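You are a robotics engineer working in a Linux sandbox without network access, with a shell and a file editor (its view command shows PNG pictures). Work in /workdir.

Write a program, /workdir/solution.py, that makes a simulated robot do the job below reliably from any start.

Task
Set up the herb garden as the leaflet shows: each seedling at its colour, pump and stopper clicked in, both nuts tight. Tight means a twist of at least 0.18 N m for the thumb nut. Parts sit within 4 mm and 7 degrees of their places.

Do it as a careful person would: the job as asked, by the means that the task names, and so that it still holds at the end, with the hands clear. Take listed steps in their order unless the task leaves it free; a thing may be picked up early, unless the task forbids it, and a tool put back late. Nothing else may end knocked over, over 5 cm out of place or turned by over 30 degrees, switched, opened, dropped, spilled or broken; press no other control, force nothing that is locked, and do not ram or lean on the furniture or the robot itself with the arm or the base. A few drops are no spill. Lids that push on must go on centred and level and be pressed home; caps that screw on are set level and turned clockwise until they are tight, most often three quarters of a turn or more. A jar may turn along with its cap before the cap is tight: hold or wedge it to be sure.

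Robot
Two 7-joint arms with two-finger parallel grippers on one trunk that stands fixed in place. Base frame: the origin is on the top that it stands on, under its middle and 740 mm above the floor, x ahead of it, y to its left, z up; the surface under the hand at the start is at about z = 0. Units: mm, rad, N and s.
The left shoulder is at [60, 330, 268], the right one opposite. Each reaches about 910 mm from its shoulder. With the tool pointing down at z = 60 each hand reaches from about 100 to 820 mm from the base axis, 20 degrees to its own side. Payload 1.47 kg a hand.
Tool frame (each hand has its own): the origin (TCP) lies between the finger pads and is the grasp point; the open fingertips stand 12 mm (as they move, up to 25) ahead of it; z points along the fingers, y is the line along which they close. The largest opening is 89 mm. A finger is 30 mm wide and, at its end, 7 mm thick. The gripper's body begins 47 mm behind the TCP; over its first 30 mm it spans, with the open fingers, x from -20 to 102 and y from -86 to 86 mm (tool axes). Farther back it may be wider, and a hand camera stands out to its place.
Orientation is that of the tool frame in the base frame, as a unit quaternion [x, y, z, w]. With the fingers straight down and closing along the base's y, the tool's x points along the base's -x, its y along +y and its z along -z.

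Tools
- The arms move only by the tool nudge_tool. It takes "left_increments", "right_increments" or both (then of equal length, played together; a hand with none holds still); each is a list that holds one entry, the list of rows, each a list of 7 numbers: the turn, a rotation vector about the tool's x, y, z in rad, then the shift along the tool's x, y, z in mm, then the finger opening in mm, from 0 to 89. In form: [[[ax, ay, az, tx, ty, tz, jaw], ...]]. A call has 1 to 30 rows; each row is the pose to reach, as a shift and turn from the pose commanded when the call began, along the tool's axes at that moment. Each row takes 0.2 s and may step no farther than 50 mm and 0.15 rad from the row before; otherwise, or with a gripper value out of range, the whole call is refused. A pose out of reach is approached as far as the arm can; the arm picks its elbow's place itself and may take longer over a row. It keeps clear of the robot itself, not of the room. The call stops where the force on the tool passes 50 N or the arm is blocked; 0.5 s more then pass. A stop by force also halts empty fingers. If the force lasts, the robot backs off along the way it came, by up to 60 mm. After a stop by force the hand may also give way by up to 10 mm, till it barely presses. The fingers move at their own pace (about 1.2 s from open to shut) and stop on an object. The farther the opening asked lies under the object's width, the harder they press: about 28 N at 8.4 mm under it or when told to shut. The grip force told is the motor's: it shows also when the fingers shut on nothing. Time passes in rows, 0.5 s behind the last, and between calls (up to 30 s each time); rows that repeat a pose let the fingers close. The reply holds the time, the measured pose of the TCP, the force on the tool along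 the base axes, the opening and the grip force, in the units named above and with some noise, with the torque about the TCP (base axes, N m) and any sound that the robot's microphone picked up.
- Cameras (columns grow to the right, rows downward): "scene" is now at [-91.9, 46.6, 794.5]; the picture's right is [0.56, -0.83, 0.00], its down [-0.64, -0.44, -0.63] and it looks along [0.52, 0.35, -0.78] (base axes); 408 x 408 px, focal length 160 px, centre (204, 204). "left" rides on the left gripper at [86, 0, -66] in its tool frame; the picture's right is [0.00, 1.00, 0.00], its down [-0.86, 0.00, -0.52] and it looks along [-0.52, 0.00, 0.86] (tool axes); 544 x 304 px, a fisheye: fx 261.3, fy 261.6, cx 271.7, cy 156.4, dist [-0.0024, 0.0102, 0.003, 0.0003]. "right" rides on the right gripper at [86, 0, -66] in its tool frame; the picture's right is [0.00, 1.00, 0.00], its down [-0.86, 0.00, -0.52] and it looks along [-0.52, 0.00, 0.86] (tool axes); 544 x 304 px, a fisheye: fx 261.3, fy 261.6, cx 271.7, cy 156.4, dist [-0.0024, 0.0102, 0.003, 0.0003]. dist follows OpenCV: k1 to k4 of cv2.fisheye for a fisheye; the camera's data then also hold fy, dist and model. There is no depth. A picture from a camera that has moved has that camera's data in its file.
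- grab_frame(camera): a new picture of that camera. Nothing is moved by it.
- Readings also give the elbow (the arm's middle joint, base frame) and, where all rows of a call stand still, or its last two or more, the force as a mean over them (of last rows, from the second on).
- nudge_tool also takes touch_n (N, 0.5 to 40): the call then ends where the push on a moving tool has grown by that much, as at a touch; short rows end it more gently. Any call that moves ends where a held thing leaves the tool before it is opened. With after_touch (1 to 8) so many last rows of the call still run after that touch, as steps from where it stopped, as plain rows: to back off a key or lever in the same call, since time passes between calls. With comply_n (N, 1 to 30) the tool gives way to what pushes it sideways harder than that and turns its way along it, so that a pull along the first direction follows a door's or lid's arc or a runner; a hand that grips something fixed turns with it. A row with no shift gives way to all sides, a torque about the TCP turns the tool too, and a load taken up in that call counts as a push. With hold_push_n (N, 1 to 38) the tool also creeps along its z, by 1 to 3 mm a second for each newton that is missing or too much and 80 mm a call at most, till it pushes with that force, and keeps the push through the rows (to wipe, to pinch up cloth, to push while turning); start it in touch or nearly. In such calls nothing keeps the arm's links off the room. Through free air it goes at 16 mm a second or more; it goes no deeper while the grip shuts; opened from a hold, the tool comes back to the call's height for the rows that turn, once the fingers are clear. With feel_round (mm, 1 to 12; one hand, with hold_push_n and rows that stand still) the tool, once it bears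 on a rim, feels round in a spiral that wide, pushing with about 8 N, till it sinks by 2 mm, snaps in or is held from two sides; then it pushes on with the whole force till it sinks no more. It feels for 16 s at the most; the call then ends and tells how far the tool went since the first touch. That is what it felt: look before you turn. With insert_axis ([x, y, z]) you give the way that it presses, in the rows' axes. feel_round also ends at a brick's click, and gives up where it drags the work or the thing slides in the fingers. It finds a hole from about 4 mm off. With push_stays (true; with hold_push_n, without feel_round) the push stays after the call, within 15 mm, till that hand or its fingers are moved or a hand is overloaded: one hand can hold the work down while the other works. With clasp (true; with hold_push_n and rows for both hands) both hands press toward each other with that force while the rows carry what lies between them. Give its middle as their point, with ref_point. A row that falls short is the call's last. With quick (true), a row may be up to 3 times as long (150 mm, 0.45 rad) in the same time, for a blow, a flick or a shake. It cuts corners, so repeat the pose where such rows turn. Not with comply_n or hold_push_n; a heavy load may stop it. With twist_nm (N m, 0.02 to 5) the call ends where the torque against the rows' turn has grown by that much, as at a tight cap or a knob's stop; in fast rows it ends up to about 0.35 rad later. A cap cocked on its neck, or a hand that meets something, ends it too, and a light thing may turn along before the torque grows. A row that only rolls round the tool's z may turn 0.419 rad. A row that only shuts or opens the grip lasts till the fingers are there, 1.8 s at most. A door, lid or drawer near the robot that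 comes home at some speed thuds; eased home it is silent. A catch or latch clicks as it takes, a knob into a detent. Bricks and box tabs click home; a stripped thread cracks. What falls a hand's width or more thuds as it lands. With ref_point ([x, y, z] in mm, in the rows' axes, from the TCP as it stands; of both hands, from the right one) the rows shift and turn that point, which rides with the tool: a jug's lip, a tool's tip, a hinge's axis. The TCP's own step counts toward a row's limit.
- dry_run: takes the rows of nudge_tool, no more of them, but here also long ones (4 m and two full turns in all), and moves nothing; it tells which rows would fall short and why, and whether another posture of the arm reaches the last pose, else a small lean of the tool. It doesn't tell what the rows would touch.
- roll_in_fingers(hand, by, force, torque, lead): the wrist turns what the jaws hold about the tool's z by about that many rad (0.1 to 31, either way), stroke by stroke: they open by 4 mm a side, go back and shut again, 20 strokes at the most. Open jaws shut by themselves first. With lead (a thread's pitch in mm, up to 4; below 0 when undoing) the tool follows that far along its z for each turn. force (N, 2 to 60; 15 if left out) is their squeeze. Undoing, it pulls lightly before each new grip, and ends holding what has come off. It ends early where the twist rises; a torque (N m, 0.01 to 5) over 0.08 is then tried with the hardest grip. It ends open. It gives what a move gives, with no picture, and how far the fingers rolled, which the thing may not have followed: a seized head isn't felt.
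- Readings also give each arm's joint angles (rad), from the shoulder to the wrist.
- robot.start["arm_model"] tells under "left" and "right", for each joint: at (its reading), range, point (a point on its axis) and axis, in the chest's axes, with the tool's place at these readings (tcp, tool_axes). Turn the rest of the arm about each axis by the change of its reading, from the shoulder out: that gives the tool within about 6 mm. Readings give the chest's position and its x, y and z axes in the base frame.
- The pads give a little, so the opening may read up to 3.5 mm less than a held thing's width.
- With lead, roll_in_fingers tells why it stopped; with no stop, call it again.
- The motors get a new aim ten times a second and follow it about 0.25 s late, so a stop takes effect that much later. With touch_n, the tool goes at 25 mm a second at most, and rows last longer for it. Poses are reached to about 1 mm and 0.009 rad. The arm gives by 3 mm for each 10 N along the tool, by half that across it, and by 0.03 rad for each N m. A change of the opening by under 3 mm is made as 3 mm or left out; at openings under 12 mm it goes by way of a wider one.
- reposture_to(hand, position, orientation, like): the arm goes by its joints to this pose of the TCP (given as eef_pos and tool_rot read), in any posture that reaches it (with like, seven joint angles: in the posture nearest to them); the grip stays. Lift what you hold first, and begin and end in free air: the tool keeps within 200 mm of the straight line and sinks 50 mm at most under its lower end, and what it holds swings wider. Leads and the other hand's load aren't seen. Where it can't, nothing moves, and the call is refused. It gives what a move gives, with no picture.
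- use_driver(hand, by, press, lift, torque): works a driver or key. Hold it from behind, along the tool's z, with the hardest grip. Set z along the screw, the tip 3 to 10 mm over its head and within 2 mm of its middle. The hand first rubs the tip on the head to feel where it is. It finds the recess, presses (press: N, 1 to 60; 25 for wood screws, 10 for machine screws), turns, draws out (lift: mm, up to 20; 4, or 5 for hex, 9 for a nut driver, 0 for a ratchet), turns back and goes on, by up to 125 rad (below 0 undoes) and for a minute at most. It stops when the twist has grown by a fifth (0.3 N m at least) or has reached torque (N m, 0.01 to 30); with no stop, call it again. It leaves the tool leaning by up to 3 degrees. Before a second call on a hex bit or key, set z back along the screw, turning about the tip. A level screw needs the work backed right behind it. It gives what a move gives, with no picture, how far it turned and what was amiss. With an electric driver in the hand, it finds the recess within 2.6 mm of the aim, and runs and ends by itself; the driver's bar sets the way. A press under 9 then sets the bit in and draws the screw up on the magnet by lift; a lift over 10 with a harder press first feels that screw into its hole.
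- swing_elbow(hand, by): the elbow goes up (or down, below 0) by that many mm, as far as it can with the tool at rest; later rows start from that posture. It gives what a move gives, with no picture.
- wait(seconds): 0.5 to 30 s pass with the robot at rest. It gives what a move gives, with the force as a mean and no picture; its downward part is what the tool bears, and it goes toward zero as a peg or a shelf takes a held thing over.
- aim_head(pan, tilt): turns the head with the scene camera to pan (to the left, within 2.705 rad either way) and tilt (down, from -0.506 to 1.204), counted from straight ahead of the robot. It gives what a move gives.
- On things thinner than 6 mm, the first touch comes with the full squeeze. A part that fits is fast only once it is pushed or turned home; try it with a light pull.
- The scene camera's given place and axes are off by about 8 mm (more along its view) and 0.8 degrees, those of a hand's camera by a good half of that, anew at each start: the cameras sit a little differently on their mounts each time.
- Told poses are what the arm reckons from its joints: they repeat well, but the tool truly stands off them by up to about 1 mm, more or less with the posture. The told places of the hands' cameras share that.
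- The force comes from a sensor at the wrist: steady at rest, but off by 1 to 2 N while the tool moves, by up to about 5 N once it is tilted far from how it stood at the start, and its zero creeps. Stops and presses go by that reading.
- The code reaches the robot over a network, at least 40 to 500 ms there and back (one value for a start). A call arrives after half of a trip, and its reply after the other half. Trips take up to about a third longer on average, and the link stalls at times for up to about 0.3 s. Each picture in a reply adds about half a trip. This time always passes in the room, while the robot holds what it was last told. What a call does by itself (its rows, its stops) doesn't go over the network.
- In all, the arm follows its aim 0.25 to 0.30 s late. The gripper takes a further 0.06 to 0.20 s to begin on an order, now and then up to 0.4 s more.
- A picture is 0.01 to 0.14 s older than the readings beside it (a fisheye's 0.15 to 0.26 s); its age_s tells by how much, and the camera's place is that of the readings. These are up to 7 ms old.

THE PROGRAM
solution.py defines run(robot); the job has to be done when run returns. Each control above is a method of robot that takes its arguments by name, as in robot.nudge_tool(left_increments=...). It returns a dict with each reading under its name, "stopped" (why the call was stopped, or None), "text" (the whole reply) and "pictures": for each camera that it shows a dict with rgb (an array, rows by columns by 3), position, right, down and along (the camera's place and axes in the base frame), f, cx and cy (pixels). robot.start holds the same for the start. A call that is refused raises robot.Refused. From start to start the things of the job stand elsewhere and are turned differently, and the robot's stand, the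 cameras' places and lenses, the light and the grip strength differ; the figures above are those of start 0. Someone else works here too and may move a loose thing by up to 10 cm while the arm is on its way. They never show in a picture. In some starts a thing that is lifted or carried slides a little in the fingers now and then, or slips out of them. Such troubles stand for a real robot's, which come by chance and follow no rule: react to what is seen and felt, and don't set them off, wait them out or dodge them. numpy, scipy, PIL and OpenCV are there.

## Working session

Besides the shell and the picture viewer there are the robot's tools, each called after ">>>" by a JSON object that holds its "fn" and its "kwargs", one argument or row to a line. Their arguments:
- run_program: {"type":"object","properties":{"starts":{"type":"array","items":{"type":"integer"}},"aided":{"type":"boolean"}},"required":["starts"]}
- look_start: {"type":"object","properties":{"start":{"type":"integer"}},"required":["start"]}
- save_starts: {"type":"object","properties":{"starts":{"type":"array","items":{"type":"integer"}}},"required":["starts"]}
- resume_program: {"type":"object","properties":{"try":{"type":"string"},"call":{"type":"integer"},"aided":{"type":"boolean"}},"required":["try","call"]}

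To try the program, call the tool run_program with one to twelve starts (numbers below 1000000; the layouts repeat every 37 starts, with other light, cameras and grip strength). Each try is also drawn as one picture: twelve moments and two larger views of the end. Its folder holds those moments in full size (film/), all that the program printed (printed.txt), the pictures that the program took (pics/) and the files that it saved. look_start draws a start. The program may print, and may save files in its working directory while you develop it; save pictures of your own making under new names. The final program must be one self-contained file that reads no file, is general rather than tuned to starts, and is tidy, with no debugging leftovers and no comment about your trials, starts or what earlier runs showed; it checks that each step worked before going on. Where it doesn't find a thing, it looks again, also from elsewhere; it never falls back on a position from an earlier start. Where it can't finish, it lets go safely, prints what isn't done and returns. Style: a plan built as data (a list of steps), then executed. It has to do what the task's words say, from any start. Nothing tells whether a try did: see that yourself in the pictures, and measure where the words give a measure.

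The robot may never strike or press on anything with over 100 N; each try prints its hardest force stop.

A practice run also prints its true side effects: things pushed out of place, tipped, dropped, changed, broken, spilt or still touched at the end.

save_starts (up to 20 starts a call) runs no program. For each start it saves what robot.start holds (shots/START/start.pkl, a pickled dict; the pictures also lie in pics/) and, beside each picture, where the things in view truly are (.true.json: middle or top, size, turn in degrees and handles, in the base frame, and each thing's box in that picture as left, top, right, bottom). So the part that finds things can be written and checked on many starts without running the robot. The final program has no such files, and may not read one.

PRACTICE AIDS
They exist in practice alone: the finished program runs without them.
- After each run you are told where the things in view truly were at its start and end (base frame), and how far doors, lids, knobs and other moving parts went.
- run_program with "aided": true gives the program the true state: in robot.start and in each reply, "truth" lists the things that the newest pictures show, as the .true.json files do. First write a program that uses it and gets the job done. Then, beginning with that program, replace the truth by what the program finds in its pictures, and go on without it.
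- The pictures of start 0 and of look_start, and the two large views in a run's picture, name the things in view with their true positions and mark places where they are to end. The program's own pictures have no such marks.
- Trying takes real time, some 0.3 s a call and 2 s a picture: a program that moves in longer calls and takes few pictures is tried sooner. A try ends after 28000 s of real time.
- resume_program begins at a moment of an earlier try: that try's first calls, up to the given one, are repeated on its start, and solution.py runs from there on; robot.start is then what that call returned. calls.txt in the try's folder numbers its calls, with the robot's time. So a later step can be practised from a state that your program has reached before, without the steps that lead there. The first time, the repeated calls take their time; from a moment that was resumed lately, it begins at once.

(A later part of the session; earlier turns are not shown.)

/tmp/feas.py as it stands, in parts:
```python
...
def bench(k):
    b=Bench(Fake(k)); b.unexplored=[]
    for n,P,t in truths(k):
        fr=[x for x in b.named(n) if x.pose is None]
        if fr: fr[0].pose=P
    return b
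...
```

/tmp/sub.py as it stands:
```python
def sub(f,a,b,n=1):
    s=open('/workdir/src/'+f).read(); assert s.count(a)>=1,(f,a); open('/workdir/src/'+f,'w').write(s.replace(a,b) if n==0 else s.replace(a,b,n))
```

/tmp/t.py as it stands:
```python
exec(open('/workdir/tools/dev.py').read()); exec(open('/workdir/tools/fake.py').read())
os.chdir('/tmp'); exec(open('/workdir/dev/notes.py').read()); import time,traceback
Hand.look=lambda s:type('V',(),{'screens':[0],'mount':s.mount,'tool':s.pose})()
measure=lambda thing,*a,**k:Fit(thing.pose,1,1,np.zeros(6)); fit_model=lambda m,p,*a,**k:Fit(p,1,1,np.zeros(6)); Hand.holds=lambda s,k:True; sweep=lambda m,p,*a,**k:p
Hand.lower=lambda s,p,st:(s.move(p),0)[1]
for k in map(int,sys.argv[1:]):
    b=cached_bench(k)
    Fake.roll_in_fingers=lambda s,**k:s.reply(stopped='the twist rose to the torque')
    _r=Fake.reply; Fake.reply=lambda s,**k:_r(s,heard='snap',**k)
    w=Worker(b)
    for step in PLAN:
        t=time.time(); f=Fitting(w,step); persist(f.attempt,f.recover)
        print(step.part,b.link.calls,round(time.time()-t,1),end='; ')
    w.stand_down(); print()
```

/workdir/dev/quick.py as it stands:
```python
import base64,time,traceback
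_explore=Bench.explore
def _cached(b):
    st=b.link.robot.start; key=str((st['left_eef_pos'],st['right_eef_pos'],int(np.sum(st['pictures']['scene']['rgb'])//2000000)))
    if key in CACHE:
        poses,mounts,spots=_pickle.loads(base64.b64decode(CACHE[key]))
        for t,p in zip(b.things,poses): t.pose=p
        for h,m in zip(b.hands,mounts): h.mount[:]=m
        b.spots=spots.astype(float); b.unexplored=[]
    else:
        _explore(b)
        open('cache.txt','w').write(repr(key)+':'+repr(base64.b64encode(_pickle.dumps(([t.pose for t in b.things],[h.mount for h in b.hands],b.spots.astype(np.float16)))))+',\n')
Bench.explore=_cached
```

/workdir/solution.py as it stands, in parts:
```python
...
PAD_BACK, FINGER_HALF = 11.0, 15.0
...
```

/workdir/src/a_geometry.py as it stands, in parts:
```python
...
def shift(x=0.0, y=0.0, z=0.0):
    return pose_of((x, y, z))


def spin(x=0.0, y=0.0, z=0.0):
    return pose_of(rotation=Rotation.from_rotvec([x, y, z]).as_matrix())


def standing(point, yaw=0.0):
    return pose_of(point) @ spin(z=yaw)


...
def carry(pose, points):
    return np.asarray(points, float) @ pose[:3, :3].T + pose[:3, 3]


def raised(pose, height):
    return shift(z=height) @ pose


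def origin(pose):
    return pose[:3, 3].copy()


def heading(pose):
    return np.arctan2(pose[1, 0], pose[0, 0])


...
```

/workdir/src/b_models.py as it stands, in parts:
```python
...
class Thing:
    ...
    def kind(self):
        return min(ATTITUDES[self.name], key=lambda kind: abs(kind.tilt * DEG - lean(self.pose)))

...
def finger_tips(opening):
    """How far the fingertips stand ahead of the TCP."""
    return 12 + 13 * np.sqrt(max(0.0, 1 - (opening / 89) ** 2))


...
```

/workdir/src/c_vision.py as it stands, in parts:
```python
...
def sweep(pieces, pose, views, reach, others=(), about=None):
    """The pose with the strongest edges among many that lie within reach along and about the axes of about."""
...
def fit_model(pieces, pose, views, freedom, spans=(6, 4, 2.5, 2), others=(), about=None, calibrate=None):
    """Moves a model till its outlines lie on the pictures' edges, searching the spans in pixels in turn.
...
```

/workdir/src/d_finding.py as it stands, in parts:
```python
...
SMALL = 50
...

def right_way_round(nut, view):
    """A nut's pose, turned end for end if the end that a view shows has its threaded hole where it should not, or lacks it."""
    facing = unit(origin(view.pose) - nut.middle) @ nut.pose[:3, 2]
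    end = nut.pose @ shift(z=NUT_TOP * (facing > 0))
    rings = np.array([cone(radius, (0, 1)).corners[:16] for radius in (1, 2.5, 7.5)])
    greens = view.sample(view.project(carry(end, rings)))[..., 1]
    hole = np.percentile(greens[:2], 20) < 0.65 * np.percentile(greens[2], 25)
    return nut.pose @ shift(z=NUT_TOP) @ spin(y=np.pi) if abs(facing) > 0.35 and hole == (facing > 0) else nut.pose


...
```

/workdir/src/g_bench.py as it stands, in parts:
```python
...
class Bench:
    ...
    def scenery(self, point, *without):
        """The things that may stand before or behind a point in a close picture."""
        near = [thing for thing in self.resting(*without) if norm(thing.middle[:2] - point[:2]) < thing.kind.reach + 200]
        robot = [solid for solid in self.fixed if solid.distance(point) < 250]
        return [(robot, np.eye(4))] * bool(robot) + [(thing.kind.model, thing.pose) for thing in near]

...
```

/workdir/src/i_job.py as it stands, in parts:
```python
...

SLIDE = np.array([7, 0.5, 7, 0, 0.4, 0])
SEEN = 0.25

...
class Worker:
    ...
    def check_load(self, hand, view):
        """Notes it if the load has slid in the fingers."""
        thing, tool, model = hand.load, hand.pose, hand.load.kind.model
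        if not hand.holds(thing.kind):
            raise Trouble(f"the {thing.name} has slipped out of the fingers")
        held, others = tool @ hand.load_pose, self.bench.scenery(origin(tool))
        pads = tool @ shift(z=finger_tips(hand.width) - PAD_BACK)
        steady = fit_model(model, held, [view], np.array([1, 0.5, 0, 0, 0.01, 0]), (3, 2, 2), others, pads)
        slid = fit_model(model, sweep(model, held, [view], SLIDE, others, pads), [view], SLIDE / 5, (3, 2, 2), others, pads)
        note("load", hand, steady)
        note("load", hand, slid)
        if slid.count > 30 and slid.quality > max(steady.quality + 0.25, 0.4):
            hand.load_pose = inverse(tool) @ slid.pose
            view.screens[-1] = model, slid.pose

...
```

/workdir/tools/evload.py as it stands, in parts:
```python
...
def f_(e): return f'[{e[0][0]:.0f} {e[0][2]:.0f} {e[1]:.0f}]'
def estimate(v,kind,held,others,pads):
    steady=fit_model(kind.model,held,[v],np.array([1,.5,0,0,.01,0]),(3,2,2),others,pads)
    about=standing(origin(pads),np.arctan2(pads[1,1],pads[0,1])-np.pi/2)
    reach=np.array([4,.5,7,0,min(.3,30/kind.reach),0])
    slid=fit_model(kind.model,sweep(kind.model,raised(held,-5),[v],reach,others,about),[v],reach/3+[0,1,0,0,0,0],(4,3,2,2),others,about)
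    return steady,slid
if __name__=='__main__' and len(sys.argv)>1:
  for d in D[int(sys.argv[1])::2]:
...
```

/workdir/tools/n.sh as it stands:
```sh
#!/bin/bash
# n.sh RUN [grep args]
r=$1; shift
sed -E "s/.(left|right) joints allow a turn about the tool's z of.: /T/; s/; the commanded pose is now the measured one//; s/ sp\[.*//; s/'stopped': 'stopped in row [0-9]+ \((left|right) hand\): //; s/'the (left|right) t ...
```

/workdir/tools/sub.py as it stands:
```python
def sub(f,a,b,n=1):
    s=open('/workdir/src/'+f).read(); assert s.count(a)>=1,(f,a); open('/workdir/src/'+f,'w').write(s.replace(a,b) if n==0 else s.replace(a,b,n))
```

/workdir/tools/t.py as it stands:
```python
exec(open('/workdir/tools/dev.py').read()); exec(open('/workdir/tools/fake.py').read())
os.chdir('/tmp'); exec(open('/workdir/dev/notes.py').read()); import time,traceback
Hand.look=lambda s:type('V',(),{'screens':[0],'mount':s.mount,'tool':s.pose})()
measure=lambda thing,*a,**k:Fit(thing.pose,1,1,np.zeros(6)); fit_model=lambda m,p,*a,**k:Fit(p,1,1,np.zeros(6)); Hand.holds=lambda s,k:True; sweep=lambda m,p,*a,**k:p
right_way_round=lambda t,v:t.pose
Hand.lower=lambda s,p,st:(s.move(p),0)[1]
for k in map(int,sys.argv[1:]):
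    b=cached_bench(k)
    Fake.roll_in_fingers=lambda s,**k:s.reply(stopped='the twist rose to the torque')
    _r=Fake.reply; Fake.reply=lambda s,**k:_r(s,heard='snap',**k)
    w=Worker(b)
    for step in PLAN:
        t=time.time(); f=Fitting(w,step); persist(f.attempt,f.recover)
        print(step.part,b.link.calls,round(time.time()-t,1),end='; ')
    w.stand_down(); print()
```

View /workdir/pics/m.png

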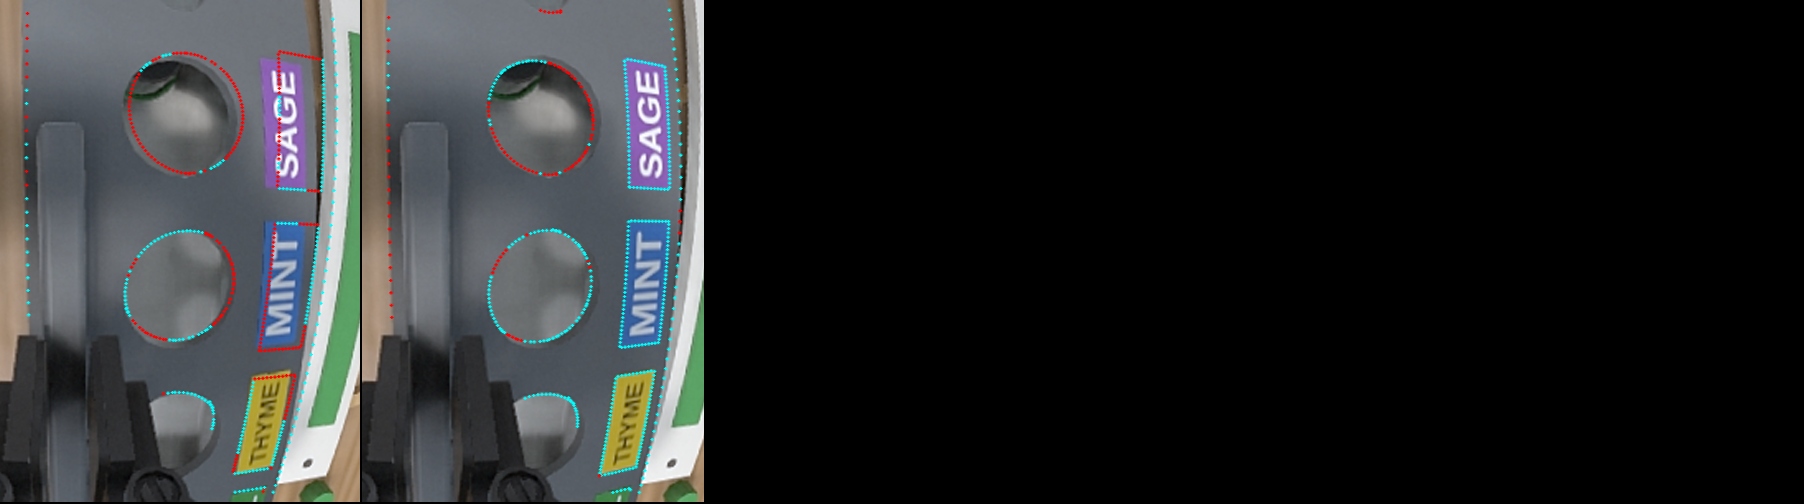

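```bash
cd /workdir; python3 - <<'E'
exec(open('tools/sub.py').read())
sub('i_job.py','''        held, others = tool @ hand.load_pose, self.bench.scenery(origin(tool))
        pads = tool @ shift(z=finger_tips(hand.width) - PAD_BACK)
        steady = fit_model(model, held, [view], np.array([1, 0.5, 0, 0, 0.01, 0]), (3, 2, 2), others, pads)
        slid = fit_model(model, sweep(model, held, [view], SLIDE, others, pads), [view], SLIDE / 5, (3, 2, 2), others, pads)
''','''        pads = standing(carry(tool, (0, 0, finger_tips(hand.width) - PAD_BACK)), heading(tool @ spin(z=np.pi / 2)) - np.pi / 2)
        steady, slid = measure_held(thing.kind, tool @ hand.load_pose, pads, view, self.bench.scenery(origin(tool)))
''')
sub('i_job.py','''SLIDE = np.array([7, 0.5, 7, 0, 0.4, 0])
''','')
sub('d_finding.py','''def right_way_round(''','''def measure_held(kind, pose, pads, view, others):
    """Fits a held part twice: as it was gripped, and as it may have sagged and swung about the level frame pads since."""
    steady = fit_model(kind.model, pose, [view], np.array([1, 0.5, 0, 0, 0.01, 0]), (3, 2, 2), others, pads)
    reach = np.array([4, 1, 7, 0.08 * (kind.reach > SMALL), min(0.3, 20 / kind.reach), 0])
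    slid = []
    for share in (1, 0.7):
        pose = sweep(kind.model, slid[0].pose if slid else raised(pose, -5), [view], reach * share, others, pads)
        slid.append(fit_model(kind.model, pose, [view], reach / 3, (4, 3, 2, 2), others, pads))
    return steady, max(slid, key=lambda fit: fit.quality)


def right_way_round(''')
s=open('tools/evload.py').read(); a=s.index('def estimate'); b=s.index("if __name__")
open('tools/evload.py','w').write(s[:a]+'''def estimate(v,kind,held,others,pads): return measure_held(kind,held,standing(origin(pads),heading(pads@spin(z=np.pi/2))-np.pi/2),v,others)
'''+s[b:])
E
python3 tools/evload.py 0 > /tmp/a0 & python3 tools/evload.py 1 > /tmp/a1; wait; sort /tmp/a0 /tmp/a1 > /tmp/a; grep MOVED /tmp/a | grep -v 025_start12; echo; awk '!/MOVED/ && $11>$5+0.18' /tmp/a
```

```text
deck 021_start3 173 steady 0.18 n507 [-2 -8 -6] slid 0.71 n533 [-1 -0 1] MOVED
deck 022_start6 164 steady 0.62 n577 [1 -3 -3] slid 0.77 n575 [1 1 1] MOVED
deck 022_start7 166 steady 0.17 n635 [-0 1 4] slid 0.59 n642 [-1 -0 0] MOVED
deck 024_start13 262 steady 0.21 n627 [0 1 4] slid 0.78 n637 [-2 -0 0] MOVED
deck 026_start10 53 steady 0.18 n534 [1 -10 -6] slid 0.65 n524 [-1 -1 1] MOVED
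deck 026_start10 61 steady 0.22 n540 [0 -9 -4] slid 0.72 n521 [-1 -1 1] MOVED
deck 026_start10 71 steady 0.28 n538 [1 -7 -2] slid 0.79 n526 [0 0 1] MOVED
lamp 021_start3 542 steady 0.52 n118 [-0 1 -4] slid 0.59 n122 [-4 2 -3] MOVED
lamp 021_start5 590 steady 0.56 n139 [-3 2 -3] slid 0.54 n129 [-1 -0 -0] MOVED
lamp 022_start15 555 steady 0.52 n134 [1 2 -5] slid 0.60 n128 [1 -0 -1] MOVED
lamp 022_start7 538 steady 0.59 n127 [-2 3 -4] slid 0.59 n127 [-1 3 -4] MOVED
lamp 026_start10 501 steady 0.50 n107 [-3 1 -7] slid 0.77 n102 [-4 -1 -4] MOVED
stopper 026_start0 270 steady 0.57 n38 [1 -3 -2] slid 0.72 n42 [1 -1 -1] MOVED
stopper 026_start0 272 steady 0.59 n38 [1 -3 -3] slid 0.75 n40 [-0 0 -1] MOVED

post 024_start12 524 steady 0.38 n55 [-0 0 0] slid 0.61 n46 [5 -3 1] 
post 026_start2 496 steady 0.49 n36 [1 0 0] slid 0.83 n25 [3 -6 6] 
```

```bash
cd /workdir; python3 - <<'E'
exec(open('tools/sub.py').read())
sub('i_job.py','max(steady.quality + 0.25, 0.4)','max(steady.quality + (0.1 if slid.count > 300 else 0.25), 0.4)')
E
sed -i 's/^right_way_round=/measure_held=lambda k,p,*a:(Fit(p,1,1,np.zeros(6)),)*2\nright_way_round=/' tools/t.py
python3 tools/t.py 16 | tail -3; python3 tools/build.py dev/notes.py dev/quick.py dev/record.py
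```

```text
pump 74 38.3; deck 100 1.1; stopper 121 0.5; basket 146 2.6; basket 165 1.9; basket 186 1.4; basket 209 1.0; basil 229 1.6; thyme 249 1.5; mint 268 1.7; sage 288 1.5; post 309 0.9; post 328 0.6; lamp 352 3.0; nut 378 1.6; nut 404 1.5; 
```

>>> {"fn": "run_program", "kwargs": {
  "starts": [16,20,21,22,23,24],
  "aided": true
}}

```text
start 16: the program ran to its end; ended at 1474 s after 566 calls; force stops 0; side effects: none; picture: runs/027_start16/film.png
truly, at the start (base frame, mm): herb garden tank middle [186.0, 540.0, 35.0], turned 166.0 degrees; planting deck middle [395.0, 753.0, 25.0], turned 1.0 degrees; net basket middle [531.0, 43.0, 26.0], turned -93.0 degrees; basil seedling middle [381.0, 41.0, 47.0], turned -88.0 degrees; net basket middle [132.0, 239.0, 26.0], turned 146.0 degrees; thyme seedling middle [144.0, 29.0, 43.0], turned -38.0 degrees; net basket middle [273.0, 299.0, 26.0], turned 69.0 degrees; mint seedling middle [435.0, 43.0, 47.0], turned -88.0 degrees; net basket middle [362.0, 383.0, 26.0], turned -67.0 degrees; sage seedling middle [327.0, 40.0, 47.0], turned -88.0 degrees; lamp post middle [265.0, 916.0, 115.0], turned -112.0 degrees; lamp post middle [324.0, 892.0, 115.0], turned -112.0 degrees; grow lamp middle [447.0, 486.0, 22.0], turned -87.0 degrees; water pump middle [179.0, 316.0, 17.0], turned 71.0 degrees; thumb nut middle [340.0, 319.0, 10.0], turned -59.0 degrees; thumb nut middle [467.0, 193.0, 10.0], turned -104.0 degrees
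truly, at the end (base frame, mm): herb garden tank middle [181.0, 543.0, 35.0], turned 167.0 degrees; planting deck middle [181.0, 543.0, 72.0], turned 167.0 degrees; net basket middle [276.0, 519.0, 52.0], turned -88.0 degrees; net basket middle [106.0, 557.0, 52.0], turned -39.0 degrees; net basket middle [162.0, 544.0, 52.0], turned -163.0 degrees; net basket middle [219.0, 532.0, 52.0], turned 12.0 degrees; sage seedling middle [106.0, 557.0, 72.0], turned 33.0 degrees; lamp post middle [21.0, 579.0, 115.0], turned -15.0 degrees; grow lamp middle [182.0, 541.0, 204.0], turned 167.0 degrees; thumb nut middle [21.0, 579.0, 219.0], turned -126.0 degrees

start 20: the program ran to its end; ended at 1681 s after 660 calls; force stops 0; side effects: none; picture: runs/027_start20/film.png
truly, at the start (base frame, mm): herb garden tank middle [214.0, 145.0, 35.0], turned -91.0 degrees; planting deck middle [317.0, 446.0, 26.0], turned -3.0 degrees; net basket middle [449.0, -356.0, 26.0], turned -17.0 degrees; basil seedling middle [307.0, -307.0, 43.0], turned 75.0 degrees; net basket middle [450.0, -109.0, 26.0], turned 33.0 degrees; thyme seedling middle [141.0, -102.0, 43.0], turned -137.0 degrees; net basket middle [186.0, -339.0, 26.0], turned -81.0 degrees; mint seedling middle [521.0, -54.0, 43.0], turned -133.0 degrees; net basket middle [514.0, -277.0, 26.0], turned 163.0 degrees; sage seedling middle [267.0, -151.0, 43.0], turned 124.0 degrees; lamp post middle [248.0, 588.0, 115.0], turned -114.0 degrees; lamp post middle [307.0, 562.0, 115.0], turned -114.0 degrees; grow lamp middle [402.0, 158.0, 21.0], turned -95.0 degrees; water pump middle [203.0, -138.0, 23.0], turned -56.0 degrees; thumb nut middle [345.0, -152.0, 10.0], turned -55.0 degrees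; thumb nut middle [524.0, -114.0, 10.0], turned 23.0 degrees
truly, at the end (base frame, mm): herb garden tank middle [203.0, 151.0, 35.0], turned -88.0 degrees; planting deck middle [204.0, 150.0, 72.0], turned -88.0 degrees; net basket middle [204.0, 190.0, 52.0], turned 2.0 degrees; basil seedling middle [203.0, 247.0, 72.0], turned 32.0 degrees; net basket middle [202.0, 247.0, 52.0], turned 51.0 degrees; thyme seedling middle [204.0, 190.0, 72.0], turned 136.0 degrees; net basket middle [208.0, 74.0, 52.0], turned -19.0 degrees; mint seedling middle [205.0, 133.0, 72.0], turned 80.0 degrees; net basket middle [206.0, 133.0, 52.0], turned 31.0 degrees; sage seedling middle [208.0, 75.0, 72.0], turned -83.0 degrees; lamp post middle [209.0, -14.0, 115.0], turned 1.0 degrees; lamp post middle [198.0, 315.0, 115.0], turned -90.0 degrees; grow lamp middle [203.0, 150.0, 204.0], turned 92.0 degrees; thumb nut middle [209.0, -14.0, 219.0], turned 142.0 degrees; thumb nut middle [197.0, 315.0, 220.0], turned -94.0 degrees; filler stopper middle [208.0, 28.0, 70.0], turned -89.0 degrees

start 21: the program ran to its end; ended at 1409 s after 680 calls; force stops 0; side effects: none; picture: runs/027_start21/film.png
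truly, at the start (base frame, mm): herb garden tank middle [307.0, 261.0, 35.0], turned -94.0 degrees; planting deck middle [405.0, 544.0, 26.0], turned -3.0 degrees; net basket middle [172.0, 197.0, 26.0], turned 119.0 degrees; basil seedling middle [383.0, -153.0, 47.0], turned -88.0 degrees; net basket middle [378.0, -74.0, 26.0], turned 154.0 degrees; thyme seedling middle [112.0, -128.0, 43.0], turned 129.0 degrees; net basket middle [135.0, 59.0, 26.0], turned 56.0 degrees; mint seedling middle [437.0, -152.0, 47.0], turned -88.0 degrees; net basket middle [301.0, -246.0, 26.0], turned -80.0 degrees; sage seedling middle [199.0, -198.0, 43.0], turned -111.0 degrees; lamp post middle [197.0, 663.0, 115.0], turned -70.0 degrees; lamp post middle [257.0, 686.0, 115.0], turned -70.0 degrees; grow lamp middle [468.0, 243.0, 22.0], turned 84.0 degrees; water pump middle [178.0, -28.0, 17.0], turned -83.0 degrees; thumb nut middle [333.0, 8.0, 10.0], turned -108.0 degrees; thumb nut middle [455.0, 13.0, 10.0], turned 67.0 degrees
truly, at the end (base frame, mm): herb garden tank middle [307.0, 261.0, 35.0], turned -94.0 degrees; planting deck middle [405.0, 544.0, 26.0], turned -3.0 degrees; net basket middle [43.0, 122.0, 26.0], turned 165.0 degrees; basil seedling middle [383.0, -153.0, 47.0], turned -88.0 degrees; net basket middle [378.0, -74.0, 26.0], turned 154.0 degrees; thyme seedling middle [112.0, -128.0, 43.0], turned 129.0 degrees; net basket middle [135.0, 59.0, 26.0], turned 56.0 degrees; mint seedling middle [437.0, -152.0, 47.0], turned -88.0 degrees; net basket middle [301.0, -246.0, 26.0], turned -80.0 degrees; sage seedling middle [199.0, -198.0, 43.0], turned -111.0 degrees; lamp post middle [197.0, 663.0, 115.0], turned -70.0 degrees; lamp post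 middle [257.0, 686.0, 115.0], turned -70.0 degrees; grow lamp middle [468.0, 243.0, 22.0], turned 84.0 degrees; water pump middle [135.0, 279.0, 17.0], turned 83.0 degrees; thumb nut middle [333.0, 8.0, 10.0], turned -108.0 degrees; thumb nut middle [455.0, 13.0, 10.0], turned 67.0 degrees
Trying again: the pump is not where it was
Trying again: stopped (right hand): the held thing left the tool; the commanded pose is now the measured one
Trying again: the pump is not where it was
Trying again: the pump is not where it was
Trying again: the pump is not where it was
Trying again: the pump is not where it was
Trying again: the pump is not where it was
Trying again: the pump is not where it was
Trying again: the pump is not where it was
Trying again: the pump is not where it was
Trying again: the pump is not where it was
Trying again: the pump is not where it was
Stopped, as the pump is not where it was. Not done: pump, deck, stopper, basket, basket, basket, basket, basil, thyme, mint, sage, post, post, lamp, nut, nut.

start 22: the program ran to its end; ended at 1649 s after 678 calls; force stops 0; side effects: none; picture: runs/027_start22/film.png
truly, at the start (base frame, mm): herb garden tank middle [128.0, 675.0, 35.0], turned 3.0 degrees; planting deck middle [420.0, 878.0, 26.0], turned 9.0 degrees; net basket middle [272.0, 465.0, 26.0], turned -141.0 degrees; basil seedling middle [292.0, 24.0, 43.0], turned 98.0 degrees; net basket middle [489.0, 68.0, 26.0], turned 166.0 degrees; thyme seedling middle [169.0, 170.0, 43.0], turned 5.0 degrees; net basket middle [362.0, 416.0, 26.0], turned 139.0 degrees; mint seedling middle [512.0, 188.0, 47.0], turned -93.0 degrees; net basket middle [264.0, 362.0, 26.0], turned 119.0 degrees; sage seedling middle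 [323.0, 129.0, 43.0], turned -172.0 degrees; lamp post middle [151.0, 949.0, 115.0], turned -75.0 degrees; lamp post middle [213.0, 965.0, 115.0], turned -75.0 degrees; grow lamp middle [455.0, 576.0, 22.0], turned -86.0 degrees; water pump middle [123.0, 439.0, 17.0], turned 24.0 degrees; thumb nut middle [447.0, 283.0, 10.0], turned 154.0 degrees; thumb nut middle [495.0, 357.0, 10.0], turned -32.0 degrees
truly, at the end (base frame, mm): herb garden tank middle [127.0, 674.0, 35.0], turned 3.0 degrees; planting deck middle [126.0, 676.0, 72.0], turned 3.0 degrees; net basket middle [144.0, 679.0, 52.0], turned -94.0 degrees; basil seedling middle [29.0, 673.0, 72.0], turned -110.0 degrees; net basket middle [28.0, 673.0, 52.0], turned -161.0 degrees; thyme seedling middle [87.0, 677.0, 72.0], turned 158.0 degrees; net basket middle [86.0, 676.0, 52.0], turned -158.0 degrees; mint seedling middle [144.0, 679.0, 72.0], turned -75.0 degrees; net basket middle [201.0, 682.0, 52.0], turned -103.0 degrees; sage seedling middle [201.0, 682.0, 72.0], turned -49.0 degrees; lamp post middle [-37.0, 667.0, 115.0], turned 1.0 degrees; lamp post middle [290.0, 683.0, 115.0], turned -179.0 degrees; grow lamp middle [128.0, 675.0, 204.0], turned -177.0 degrees; thumb nut middle [-37.0, 667.0, 219.0], turned 167.0 degrees; filler stopper middle [248.0, 682.0, 70.0], turned -177.0 degrees
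Trying again: stopped in row 4 (left hand): the held thing left the tool; the commanded pose is now the measured one

start 23: the program ran to its end; ended at 2385 s after 1372 calls; force stops 0; side effects: none; picture: runs/027_start23/film.png
truly, at the start (base frame, mm): herb garden tank middle [130.0, 203.0, 35.0], turned 0.0 degrees; planting deck middle [285.0, 490.0, 25.0], turned 12.0 degrees; net basket middle [167.0, 62.0, 26.0], turned 0.0 degrees; basil seedling middle [352.0, -205.0, 47.0], turned -90.0 degrees; net basket middle [258.0, -134.0, 26.0], turned -104.0 degrees; thyme seedling middle [146.0, -237.0, 43.0], turned -88.0 degrees; net basket middle [536.0, -197.0, 26.0], turned 6.0 degrees; mint seedling middle [348.0, -340.0, 43.0], turned 25.0 degrees; net basket middle [415.0, -97.0, 26.0], turned 173.0 degrees; sage seedling middle [455.0, -262.0, 43.0], turned -179.0 degrees; lamp post middle [350.0, 655.0, 115.0], turned -124.0 degrees; lamp post middle [404.0, 620.0, 115.0], turned -124.0 degrees; grow lamp middle [439.0, 201.0, 19.0], turned 81.0 degrees; water pump middle [194.0, -103.0, 17.0], turned -95.0 degrees; thumb nut middle [472.0, -37.0, 10.0], turned -2.0 degrees; thumb nut middle [490.0, -90.0, 10.0], turned -148.0 degrees
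truly, at the end (base frame, mm): herb garden tank middle [133.0, 200.0, 35.0], turned 0.0 degrees; planting deck middle [249.0, 51.0, 5.0], turned 15.0 degrees; net basket middle [52.0, -182.0, 20.0], turned 146.0 degrees; basil seedling middle [352.0, -205.0, 47.0], turned -90.0 degrees; net basket middle [258.0, -134.0, 26.0], turned -104.0 degrees; thyme seedling middle [189.0, -282.0, 17.0], turned -127.0 degrees; net basket middle [536.0, -197.0, 26.0], turned 6.0 degrees; mint seedling middle [348.0, -340.0, 43.0], turned 25.0 degrees; net basket middle [415.0, -97.0, 26.0], turned 173.0 degrees; sage seedling middle [455.0, -262.0, 43.0], turned -179.0 degrees; lamp post middle [350.0, 655.0, 115.0], turned -124.0 degrees; lamp post middle [404.0, 620.0, 115.0], turned -124.0 degrees; grow lamp middle [436.0, 201.0, 17.0], turned 86.0 degrees; water pump middle [253.0, 200.0, 27.0], turned -60.0 degrees; thumb nut middle [472.0, -37.0, 10.0], turned -2.0 degrees; thumb nut middle [490.0, -90.0, 10.0], turned -148.0 degrees
Trying again: stopped (left hand): the held thing left the tool; the commanded pose is now the measured one
Trying again: stopped in row 8 (left hand): the held thing left the tool; the commanded pose is now the measured one
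Trying again: the deck is not where it was
Trying again: the deck is not where it was
Trying again: the deck is not where it was
Trying again: the deck is not where it was
Trying again: the deck is not where it was
Trying again: the deck is not where it was
Trying again: the deck is not where it was
Trying again: the deck is not where it was
Trying again: the deck is not where it was
Trying again: the deck is not where it was
Stopped, as the deck is not where it was. Not done: deck, stopper, basket, basket, basket, basket, basil, thyme, mint, sage, post, post, lamp, nut, nut.

start 24: the program ran to its end; ended at 1511 s after 659 calls; force stops 0; side effects: none; picture: runs/027_start24/film.png
truly, at the start (base frame, mm): herb garden tank middle [159.0, 520.0, 35.0], turned 177.0 degrees; planting deck middle [355.0, 750.0, 26.0], turned 0.0 degrees; net basket middle [476.0, 51.0, 26.0], turned -97.0 degrees; basil seedling middle [352.0, 45.0, 47.0], turned -90.0 degrees; net basket middle [251.0, 142.0, 26.0], turned -99.0 degrees; thyme seedling middle [79.0, 116.0, 43.0], turned -49.0 degrees; net basket middle [394.0, 137.0, 26.0], turned -71.0 degrees; mint seedling middle [587.0, 142.0, 43.0], turned -42.0 degrees; net basket middle [255.0, 334.0, 26.0], turned -54.0 degrees; sage seedling middle [202.0, -15.0, 43.0], turned -8.0 degrees; lamp post middle [335.0, 903.0, 115.0], turned -124.0 degrees; lamp post middle [388.0, 867.0, 115.0], turned -124.0 degrees; grow lamp middle [452.0, 499.0, 22.0], turned -85.0 degrees; water pump middle [164.0, 258.0, 17.0], turned 28.0 degrees; thumb nut middle [376.0, 282.0, 10.0], turned -3.0 degrees; thumb nut middle [574.0, 204.0, 10.0], turned 11.0 degrees
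truly, at the end (base frame, mm): herb garden tank middle [156.0, 521.0, 35.0], turned 177.0 degrees; planting deck middle [156.0, 521.0, 72.0], turned 177.0 degrees; net basket middle [196.0, 517.0, 52.0], turned 68.0 degrees; basil seedling middle [253.0, 513.0, 72.0], turned -4.0 degrees; net basket middle [138.0, 519.0, 52.0], turned 62.0 degrees; thyme seedling middle [197.0, 516.0, 72.0], turned 67.0 degrees; net basket middle [253.0, 513.0, 52.0], turned -1.0 degrees; mint seedling middle [138.0, 519.0, 72.0], turned 44.0 degrees; net basket middle [80.0, 522.0, 52.0], turned 75.0 degrees; sage seedling middle [80.0, 522.0, 72.0], turned 152.0 degrees; lamp post middle [320.0, 513.0, 115.0], turned -94.0 degrees; lamp post middle [-7.0, 529.0, 115.0], turned 176.0 degrees; grow lamp middle [156.0, 521.0, 204.0], turned 177.0 degrees; thumb nut middle [320.0, 513.0, 219.0], turned -129.0 degrees; thumb nut middle [-7.0, 529.0, 219.0], turned -101.0 degrees; filler stopper middle [34.0, 527.0, 70.0], turned 177.0 degrees
Trying again: reposture_to was refused: it found no way there; nothing moved
```

```bash
cd /workdir; tools/n.sh 027_start21 -v "locate \(basket\|nut\|stopper\|sage\|thyme\)" | cut -c1-170 | head -70
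```

```text
  81   176 STEP pump
  81   176 pick pump right c5.5 pitch 50 at [181.2 -49.5 16.8]
  85   211 locate pump q0.74 n137 [0.0 0.3 -1.6][-0.2 0.0 -0.0] at [181.7 -51.0 16.8] T[-1.2 0.2 0.2]t90
  87   217 locate pump q0.00 n206 [-0.0 -0.3 0.2][3.0 0.0 0.0] at [181.4 -50.9 16.8] T[-86.7 -24.8 0.2]t90
  87   217 TROUBLE the pump is not where it was
 105   244 locate pump q0.78 n273 [0.0 -1.4 -0.7][-1.3 0.0 -0.0] at [96.4 -74.5 16.8] T[-0.4 -1.0 0.2]t90
 105   244 pick pump right c10.0 pitch 60 at [96.4 -74.5 16.8]
 111   266 locate pump q0.87 n106 [0.0 -0.7 -0.9][-0.6 0.0 -0.0] at [95.9 -75.5 16.8] T[-0.2 -0.0 0.2]t90
 113   273 locate pump q0.72 n179 [0.0 -0.1 0.5][-0.3 0.0 -0.0] at [95.7 -75.1 16.8] T[-0.1 -0.5 0.2]t90
 116   281 gripped right p[95.6 -49.9 34.9] F[0.4 -0.5 0.2] M[0.06 0.04 -0.03] w34.0 g25.7 off[0.1 0.2 0.2] 
 119   288 TROUBLE stopped (right hand): the held thing left the tool
 144   336 locate pump q0.81 n52 [0.0 -0.7 -1.3][-2.6 0.0 -0.0] at [113.6 282.6 16.8] T[-1.3 -0.1 0.2]t90
 144   336 pick basket right c2.0 pitch 20 at [173.1 196.8 0.0]
 157   362 locate pump q0.85 n55 [0.0 -0.1 -0.6][2.0 0.0 0.0] at [113.0 282.7 16.8] T[-0.8 -1.1 0.2]t90
 162   375 gripped right p[175.5 195.3 68.4] F[-0.2 -0.6 -0.1] M[0.09 -0.02 -0.03] w46.5 g16.6 off[0.1 0.0 0.1] 
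 169   386 load basket q0.60 n168 [0.3 1.4 0.0][-0.0 -0.5 0.0] T[0.0 0.7 0.0]t0
 169   386 load basket q0.67 n177 [2.8 1.1 -3.0][0.0 0.5 -0.0] T[0.0 0.7 0.0]t0
 172   393 lowered right p[46.4 123.9 68.4] F[0.4 -0.1 0.5] M[0.06 0.04 -0.01] w46.5 g16.5 off[-0.2 1.0 -3.0] 
 175   399 TROUBLE the pump is not where it was
 211   469 locate pump q0.77 n51 [0.0 -0.1 -0.5][-0.1 0.0 -0.0] at [113.6 282.7 16.8] T[-1.3 -0.3 0.2]t90
 211   469 TROUBLE the pump is not where it was
 251   549 locate pump q0.78 n52 [0.0 -0.8 -0.5][-1.8 0.0 -0.0] at [113.2 282.3 16.8] T[-0.9 0.1 0.2]t90
 251   549 TROUBLE the pump is not where it was
 291   627 locate pump q0.78 n51 [0.0 -0.7 -0.0][-1.9 0.0 -0.0] at [113.8 282.4 16.8] T[-1.6 0.1 0.2]t90
 291   627 TROUBLE the pump is not where it was
 331   705 locate pump q0.73 n52 [0.0 -0.5 -0.5][-1.0 0.0 -0.0] at [113.5 282.3 16.8] T[-1.3 -0.2 0.2]t90
 331   705 TROUBLE the pump is not where it was
 376   794 locate pump q0.79 n42 [0.0 -0.4 -1.4][-0.1 0.0 -0.0] at [112.3 281.9 16.8] T[-0.2 -0.2 0.2]t90
 376   794 TROUBLE the pump is not where it was
 461   971 locate pump q0.80 n46 [0.0 -0.1 -1.0][-0.6 0.0 -0.0] at [112.8 281.9 16.8] T[-0.6 0.0 0.2]t90
 461   971 TROUBLE the pump is not where it was
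 506  1058 locate pump q0.80 n51 [0.0 -0.8 -0.2][-0.9 0.0 -0.0] at [113.3 282.1 16.8] T[-1.1 -0.1 0.2]t90
 506  1058 TROUBLE the pump is not where it was
 591  1226 locate pump q0.78 n51 [0.0 -0.8 -0.5][-2.2 0.0 -0.0] at [113.4 282.8 16.8] T[-1.1 -0.0 0.2]t90
 591  1226 TROUBLE the pump is not where it was
 676  1398 locate pump q0.81 n45 [0.0 0.3 -0.6][0.1 0.0 0.0] at [113.4 281.4 16.8] T[-1.2 0.3 0.2]t90
 676  1398 TROUBLE the pump is not where it was
```

```bash
cd /workdir; tools/n.sh 027_start23 -v "locate \(basket\|nut\|stopper\|sage\|thyme\)" | sed -n '/STEP deck/,$p' | cut -c1-170 | head -60; echo; tools/n.sh 027_start22 -B6 -A14 TROUBLE | cut -c1-170
```

```text
 152   321 STEP deck
 169   348 locate tank q0.85 n482 [0.4 -1.0 0.0][0.0 0.0 0.1] at [131.4 204.7 0.0] T[-0.4 -0.7 -0.0]t0
 169   348 pick deck left c4.6 pitch 20 at [287.1 490.0 12.2]
 175   357 locate deck q0.69 n545 [0.0 -0.2 0.9][0.1 0.1 -0.1] at [287.2 489.8 13.1] T[-1.1 0.2 -0.0]t5
 177   362 locate deck q0.71 n578 [-0.1 -0.0 0.2][0.1 0.1 -0.1] at [287.0 489.7 13.3] T[-1.1 0.3 -0.3]t5
 180   368 gripped left p[320.1 539.8 59.2] F[-0.2 -0.1 0.3] M[-0.06 0.02 -0.03] w12.1 g27.8 off[-0.6 -0.0 0.3] 
 183   375 TROUBLE stopped (left hand): the held thing left the tool
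 193   387 locate deck q0.55 n1216 [-27.5 4.9 7.0][16.0 8.5 -3.9] at [103.9 209.8 67.0] T[-0.5 0.6 0.6]t19
 200   396 locate tank q0.83 n280 [1.3 -1.4 0.0][0.0 0.0 -0.2] at [132.7 203.3 0.0] T[-0.7 -0.3 -0.0]t0
 200   396 pick deck left c6.6 pitch 30 at [103.9 209.8 67.0]
 204   401 locate deck q0.57 n497 [0.7 0.3 0.7][0.7 0.1 -0.1] at [104.8 209.9 67.6] T[-1.4 0.6 0.0]t19
 206   405 locate deck q0.55 n612 [-0.7 -0.5 -0.5][-0.2 0.1 -0.0] at [103.9 209.7 67.1] T[-0.5 0.8 0.5]t19
 209   412 gripped left p[173.3 234.3 110.3] F[-0.3 1.7 1.0] M[0.08 0.03 0.00] w12.1 g27.5 off[-0.5 0.7 0.4] 
 212   418 TROUBLE stopped in row 8 (left hand): the held thing left the tool
 226   436 locate deck q0.21 n1180 [31.9 -12.1 54.9][-0.8 -3.5 1.7] at [135.7 195.8 54.9] T[114.0 -145.0 -61.9]t169
 273   519 locate deck q0.33 n1341 [0.2 2.3 1.3][0.9 -8.9 -179.2] at [250.0 49.4 11.4] T[-0.9 0.4 -18.4]t169
 301   572 locate deck q0.33 n1352 [0.3 2.0 0.9][0.1 -6.5 -179.4] at [250.2 49.3 11.5] T[-1.0 0.5 -18.5]t169
 329   625 locate deck q0.33 n1344 [0.1 1.8 1.6][0.5 -8.0 -179.2] at [250.1 49.6 12.0] T[-1.0 0.4 -19.0]t169
 335   634 locate tank q0.78 n408 [0.3 -3.0 0.0][0.0 0.0 -0.8] at [133.0 200.3 0.0] T[-0.0 -0.3 -0.0]t0
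 335   634 pick deck left c6.3 pitch 30 at [249.8 51.0 10.1]
 339   639 locate deck q0.45 n377 [22.6 -1.2 -0.1][1.4 0.3 0.1] at [227.6 46.5 9.9] T[22.0 2.2 -16.6]t169
 342   643 locate deck q0.50 n490 [0.3 -0.2 0.4][-0.1 -0.0 -0.0] at [227.2 46.7 10.2] T[22.3 2.0 -17.0]t169
 345   649 gripped left p[199.9 6.9 60.5] F[0.5 -0.2 0.0] M[0.02 0.07 0.01] w1.1 g0.0 off[0.2 0.8 -0.1] 
 347   653 TROUBLE the deck is not where it was
 356   665 locate deck q0.35 n1238 [-0.4 0.9 -0.2][-0.0 -0.1 0.2] at [227.8 45.9 10.2] T[21.7 2.8 -17.0]t169
 380   706 locate deck q0.32 n1387 [0.0 1.7 -0.5][-0.3 -16.5 -179.1] at [249.5 50.7 10.0] T[-0.2 -0.3 -17.0]t169
 414   768 locate deck q0.33 n1346 [0.2 2.6 -0.3][1.3 -13.1 -178.9] at [249.9 49.5 11.2] T[-0.8 0.4 -18.1]t169
 439   811 locate deck q0.31 n1414 [0.2 -0.2 -2.9][0.5 -7.0 -179.7] at [249.6 51.5 10.0] T[-0.1 -2.5 -16.8]t169
 445   820 locate tank q0.81 n401 [0.2 0.1 0.0] at [133.2 200.4 0.0] T[-0.2 -0.4 -0.0]t0
 445   820 pick deck left c7.1 pitch 40 at [249.7 52.0 12.8]
 449   826 locate deck q0.46 n351 [22.7 -1.0 -2.6][-3.2 -0.3 0.1] at [227.6 46.6 9.9] T[21.9 2.1 -16.7]t169
 452   830 locate deck q0.50 n497 [0.5 0.1 0.4][-0.0 0.1 -0.1] at [227.2 46.5 10.3] T[22.4 2.2 -17.1]t169
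 455   836 gripped left p[199.4 5.8 60.7] F[0.3 0.0 0.2] M[-0.01 0.06 -0.01] w0.9 g0.0 off[-0.2 -0.0 0.0] 
 457   840 TROUBLE the deck is not where it was
 466   852 locate deck q0.35 n1246 [-0.6 0.7 -0.2][0.4 -0.1 0.2] at [227.9 45.9 10.3] T[21.7 2.7 -17.0]t169
 492   897 locate deck q0.31 n1287 [-1.1 0.0 -1.4][2.0 -3.8 -179.3] at [250.1 51.0 9.3] T[-0.9 -1.7 -16.2]t169
 526   959 locate deck q0.32 n1350 [0.1 3.1 -0.5][0.8 -11.2 -179.1] at [250.2 49.0 11.2] T[-0.9 0.7 -18.1]t169
 551  1001 locate deck q0.32 n1420 [0.1 -0.7 -2.7][0.4 -5.0 -179.9] at [249.5 52.0 10.1] T[0.1 -3.3 -16.8]t169
 557  1009 locate tank q0.81 n396 [-0.1 -0.2 0.0] at [133.0 200.2 0.0] T[-0.0 -0.2 -0.0]t0
 557  1009 pick deck left c7.1 pitch 40 at [249.5 52.0 12.8]
 561  1016 locate deck q0.48 n351 [22.2 -1.4 -3.3][-3.4 -0.1 -0.1] at [227.9 46.9 9.3] T[21.7 1.8 -16.1]t169
 564  1019 locate deck q0.50 n490 [0.7 0.2 1.0][0.1 -0.0 0.0] at [227.2 46.7 10.3] T[22.3 2.0 -17.1]t169
 567  1026 gripped left p[199.0 6.3 60.7] F[0.3 -0.4 0.2] M[0.04 0.05 0.03] w1.5 g0.0 off[-0.7 0.2 -0.0] 
 569  1029 TROUBLE the deck is not where it was
 578  1041 locate deck q0.35 n1240 [-0.6 1.2 0.1][0.2 -0.1 0.3] at [228.1 45.8 10.6] T[21.5 2.9 -17.4]t169
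 604  1084 locate deck q0.33 n1294 [-0.6 -0.7 -1.1][0.8 -0.3 -179.9] at [249.7 51.4 9.2] T[-0.3 -2.3 -16.1]t169
 638  1142 locate deck q0.33 n1351 [0.2 3.2 -0.3][0.7 -11.7 -179.1] at [250.2 49.1 11.5] T[-0.9 0.7 -18.5]t169
 663  1184 locate deck q0.32 n1419 [0.3 -0.2 -1.8][-0.0 4.1 179.9] at [249.4 51.8 10.4] T[0.1 -3.1 -17.1]t169
 669  1193 locate tank q0.82 n397 [-0.1 0.2 -0.0][0.0 0.0 -0.1] at [133.0 200.4 0.0] T[0.0 -0.4 -0.0]t0
 669  1193 pick deck left c7.0 pitch 40 at [249.7 52.1 12.1]
 673  1200 locate deck q0.46 n351 [23.0 -1.0 -2.1][-3.1 -0.1 -0.1] at [227.3 46.7 9.9] T[22.2 2.0 -16.6]t169
 676  1203 locate deck q0.51 n489 [0.1 0.0 0.3][-0.1 0.1 0.0] at [227.2 46.7 10.2] T[22.4 2.0 -16.9]t169
 679  1209 gripped left p[199.8 6.3 60.4] F[0.1 -0.5 0.1] M[0.05 0.02 0.04] w1.5 g0.1 off[0.2 0.2 -0.1] 
 681  1213 TROUBLE the deck is not where it was
 690  1225 locate deck q0.35 n1241 [-0.5 1.1 0.2][0.4 -0.2 0.2] at [227.9 45.9 10.6] T[21.6 2.8 -17.3]t169
 732  1301 locate deck q0.33 n1363 [0.5 -0.9 0.5][3.5 0.8 0.4] at [250.0 49.7 11.4] T[-0.8 0.2 -18.3]t169
 757  1342 locate deck q0.31 n1421 [0.2 0.1 -1.5][-0.1 4.5 179.9] at [249.7 51.7 10.1] T[-0.1 -3.0 -16.9]t169
 782  1384 locate deck q0.32 n1417 [0.0 -0.3 -2.0][-0.1 4.6 179.9] at [249.5 51.7 10.2] T[0.1 -3.1 -16.9]t169
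 788  1393 locate tank q0.84 n395 [0.2 0.1 0.0] at [133.1 200.5 0.0] T[-0.1 -0.5 -0.0]t0
 788  1393 pick deck left c7.0 pitch 40 at [249.5 52.0 12.2]

 339   689 STEP basil
 339   689 pick basil left c1.0 pitch 0 at [293.6 25.0 1.1]
 345   700 locate basil q0.40 n94 [-1.5 -0.7 0.0] at [292.2 24.3 1.1] T[-0.2 -0.3 -1.1]t0
 345   700 locate sage q0.61 n57 [-2.6 -1.3 0.2] at [322.1 127.7 1.5] T[0.9 1.3 -1.5]t0
 347   705 locate basil q0.44 n130 [-0.2 -0.2 0.3] at [292.0 24.1 1.4] T[0.0 -0.1 -1.4]t0
 350   712 gripped left p[291.6 23.8 77.0] F[-0.3 -0.1 0.6] M[0.06 -0.04 0.00] w32.5 g18.4 off[-0.4 -0.3 0.0] 
 352   717 TROUBLE stopped in row 4 (left hand): the held thing left the tool
 374   754 locate basil q0.57 n296 [-0.0 0.8 0.4][0.9 0.0 0.1] at [324.6 -8.0 13.1] T[-1.8 0.1 -1.3]t83
 374   754 pick basil left c3.5 pitch 43 at [324.6 -8.0 13.1]
 384   785 locate basil q0.69 n146 [0.0 0.7 -0.0][-0.9 0.0 -0.1] at [324.1 -8.5 13.1] T[-0.8 1.1 -1.3]t83
 386   790 locate basil q0.62 n161 [0.0 -0.1 -0.1] at [324.1 -8.3 13.1] T[-0.8 0.9 -1.3]t83
 389   798 gripped left p[361.8 -50.2 29.6] F[-1.5 1.9 0.4] M[-0.20 -0.20 -0.01] w32.5 g17.5 off[0.0 -0.4 -0.5] 
 394   808 load basil q0.40 n50 [-0.7 -0.1 0.0][-0.0 -0.1 -0.0] T[-2.4 -0.3 -2.3]t0
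 394   808 load basil q0.46 n51 [18.0 -0.5 -9.5][-0.0 -18.9 -0.1] T[-2.4 -0.3 -2.3]t0
 398   817 lowered left p[355.6 -45.3 59.7] F[-0.9 0.8 0.3] M[0.01 -0.07 -0.09] w32.5 g14.8 off[0.1 0.1 -1.3] 
 400   821 pick basil left c0.8 pitch 0 at [358.0 -36.1 0.0]
 404   826 locate basil q0.45 n92 [0.5 1.8 0.2] at [358.5 -34.3 0.2] T[0.5 -0.7 -0.2]t0
 406   831 locate basil q0.45 n130 [-0.3 -0.6 0.4] at [358.2 -34.9 0.6] T[0.8 -0.1 -0.6]t0
 409   839 gripped left p[357.9 -35.6 75.8] F[-0.2 -0.5 0.3] M[0.08 -0.04 0.00] w32.5 g17.3 off[-0.3 -0.7 -0.4] 
 418   854 load basil q0.71 n125 [0.3 0.5 -0.0][0.0 -0.1 0.0] T[-0.8 -0.7 -0.7]t0
 418   854 load basil q0.71 n126 [0.6 0.5 -1.0][-0.0 0.4 -0.0] T[-0.8 -0.7 -0.7]t0
```

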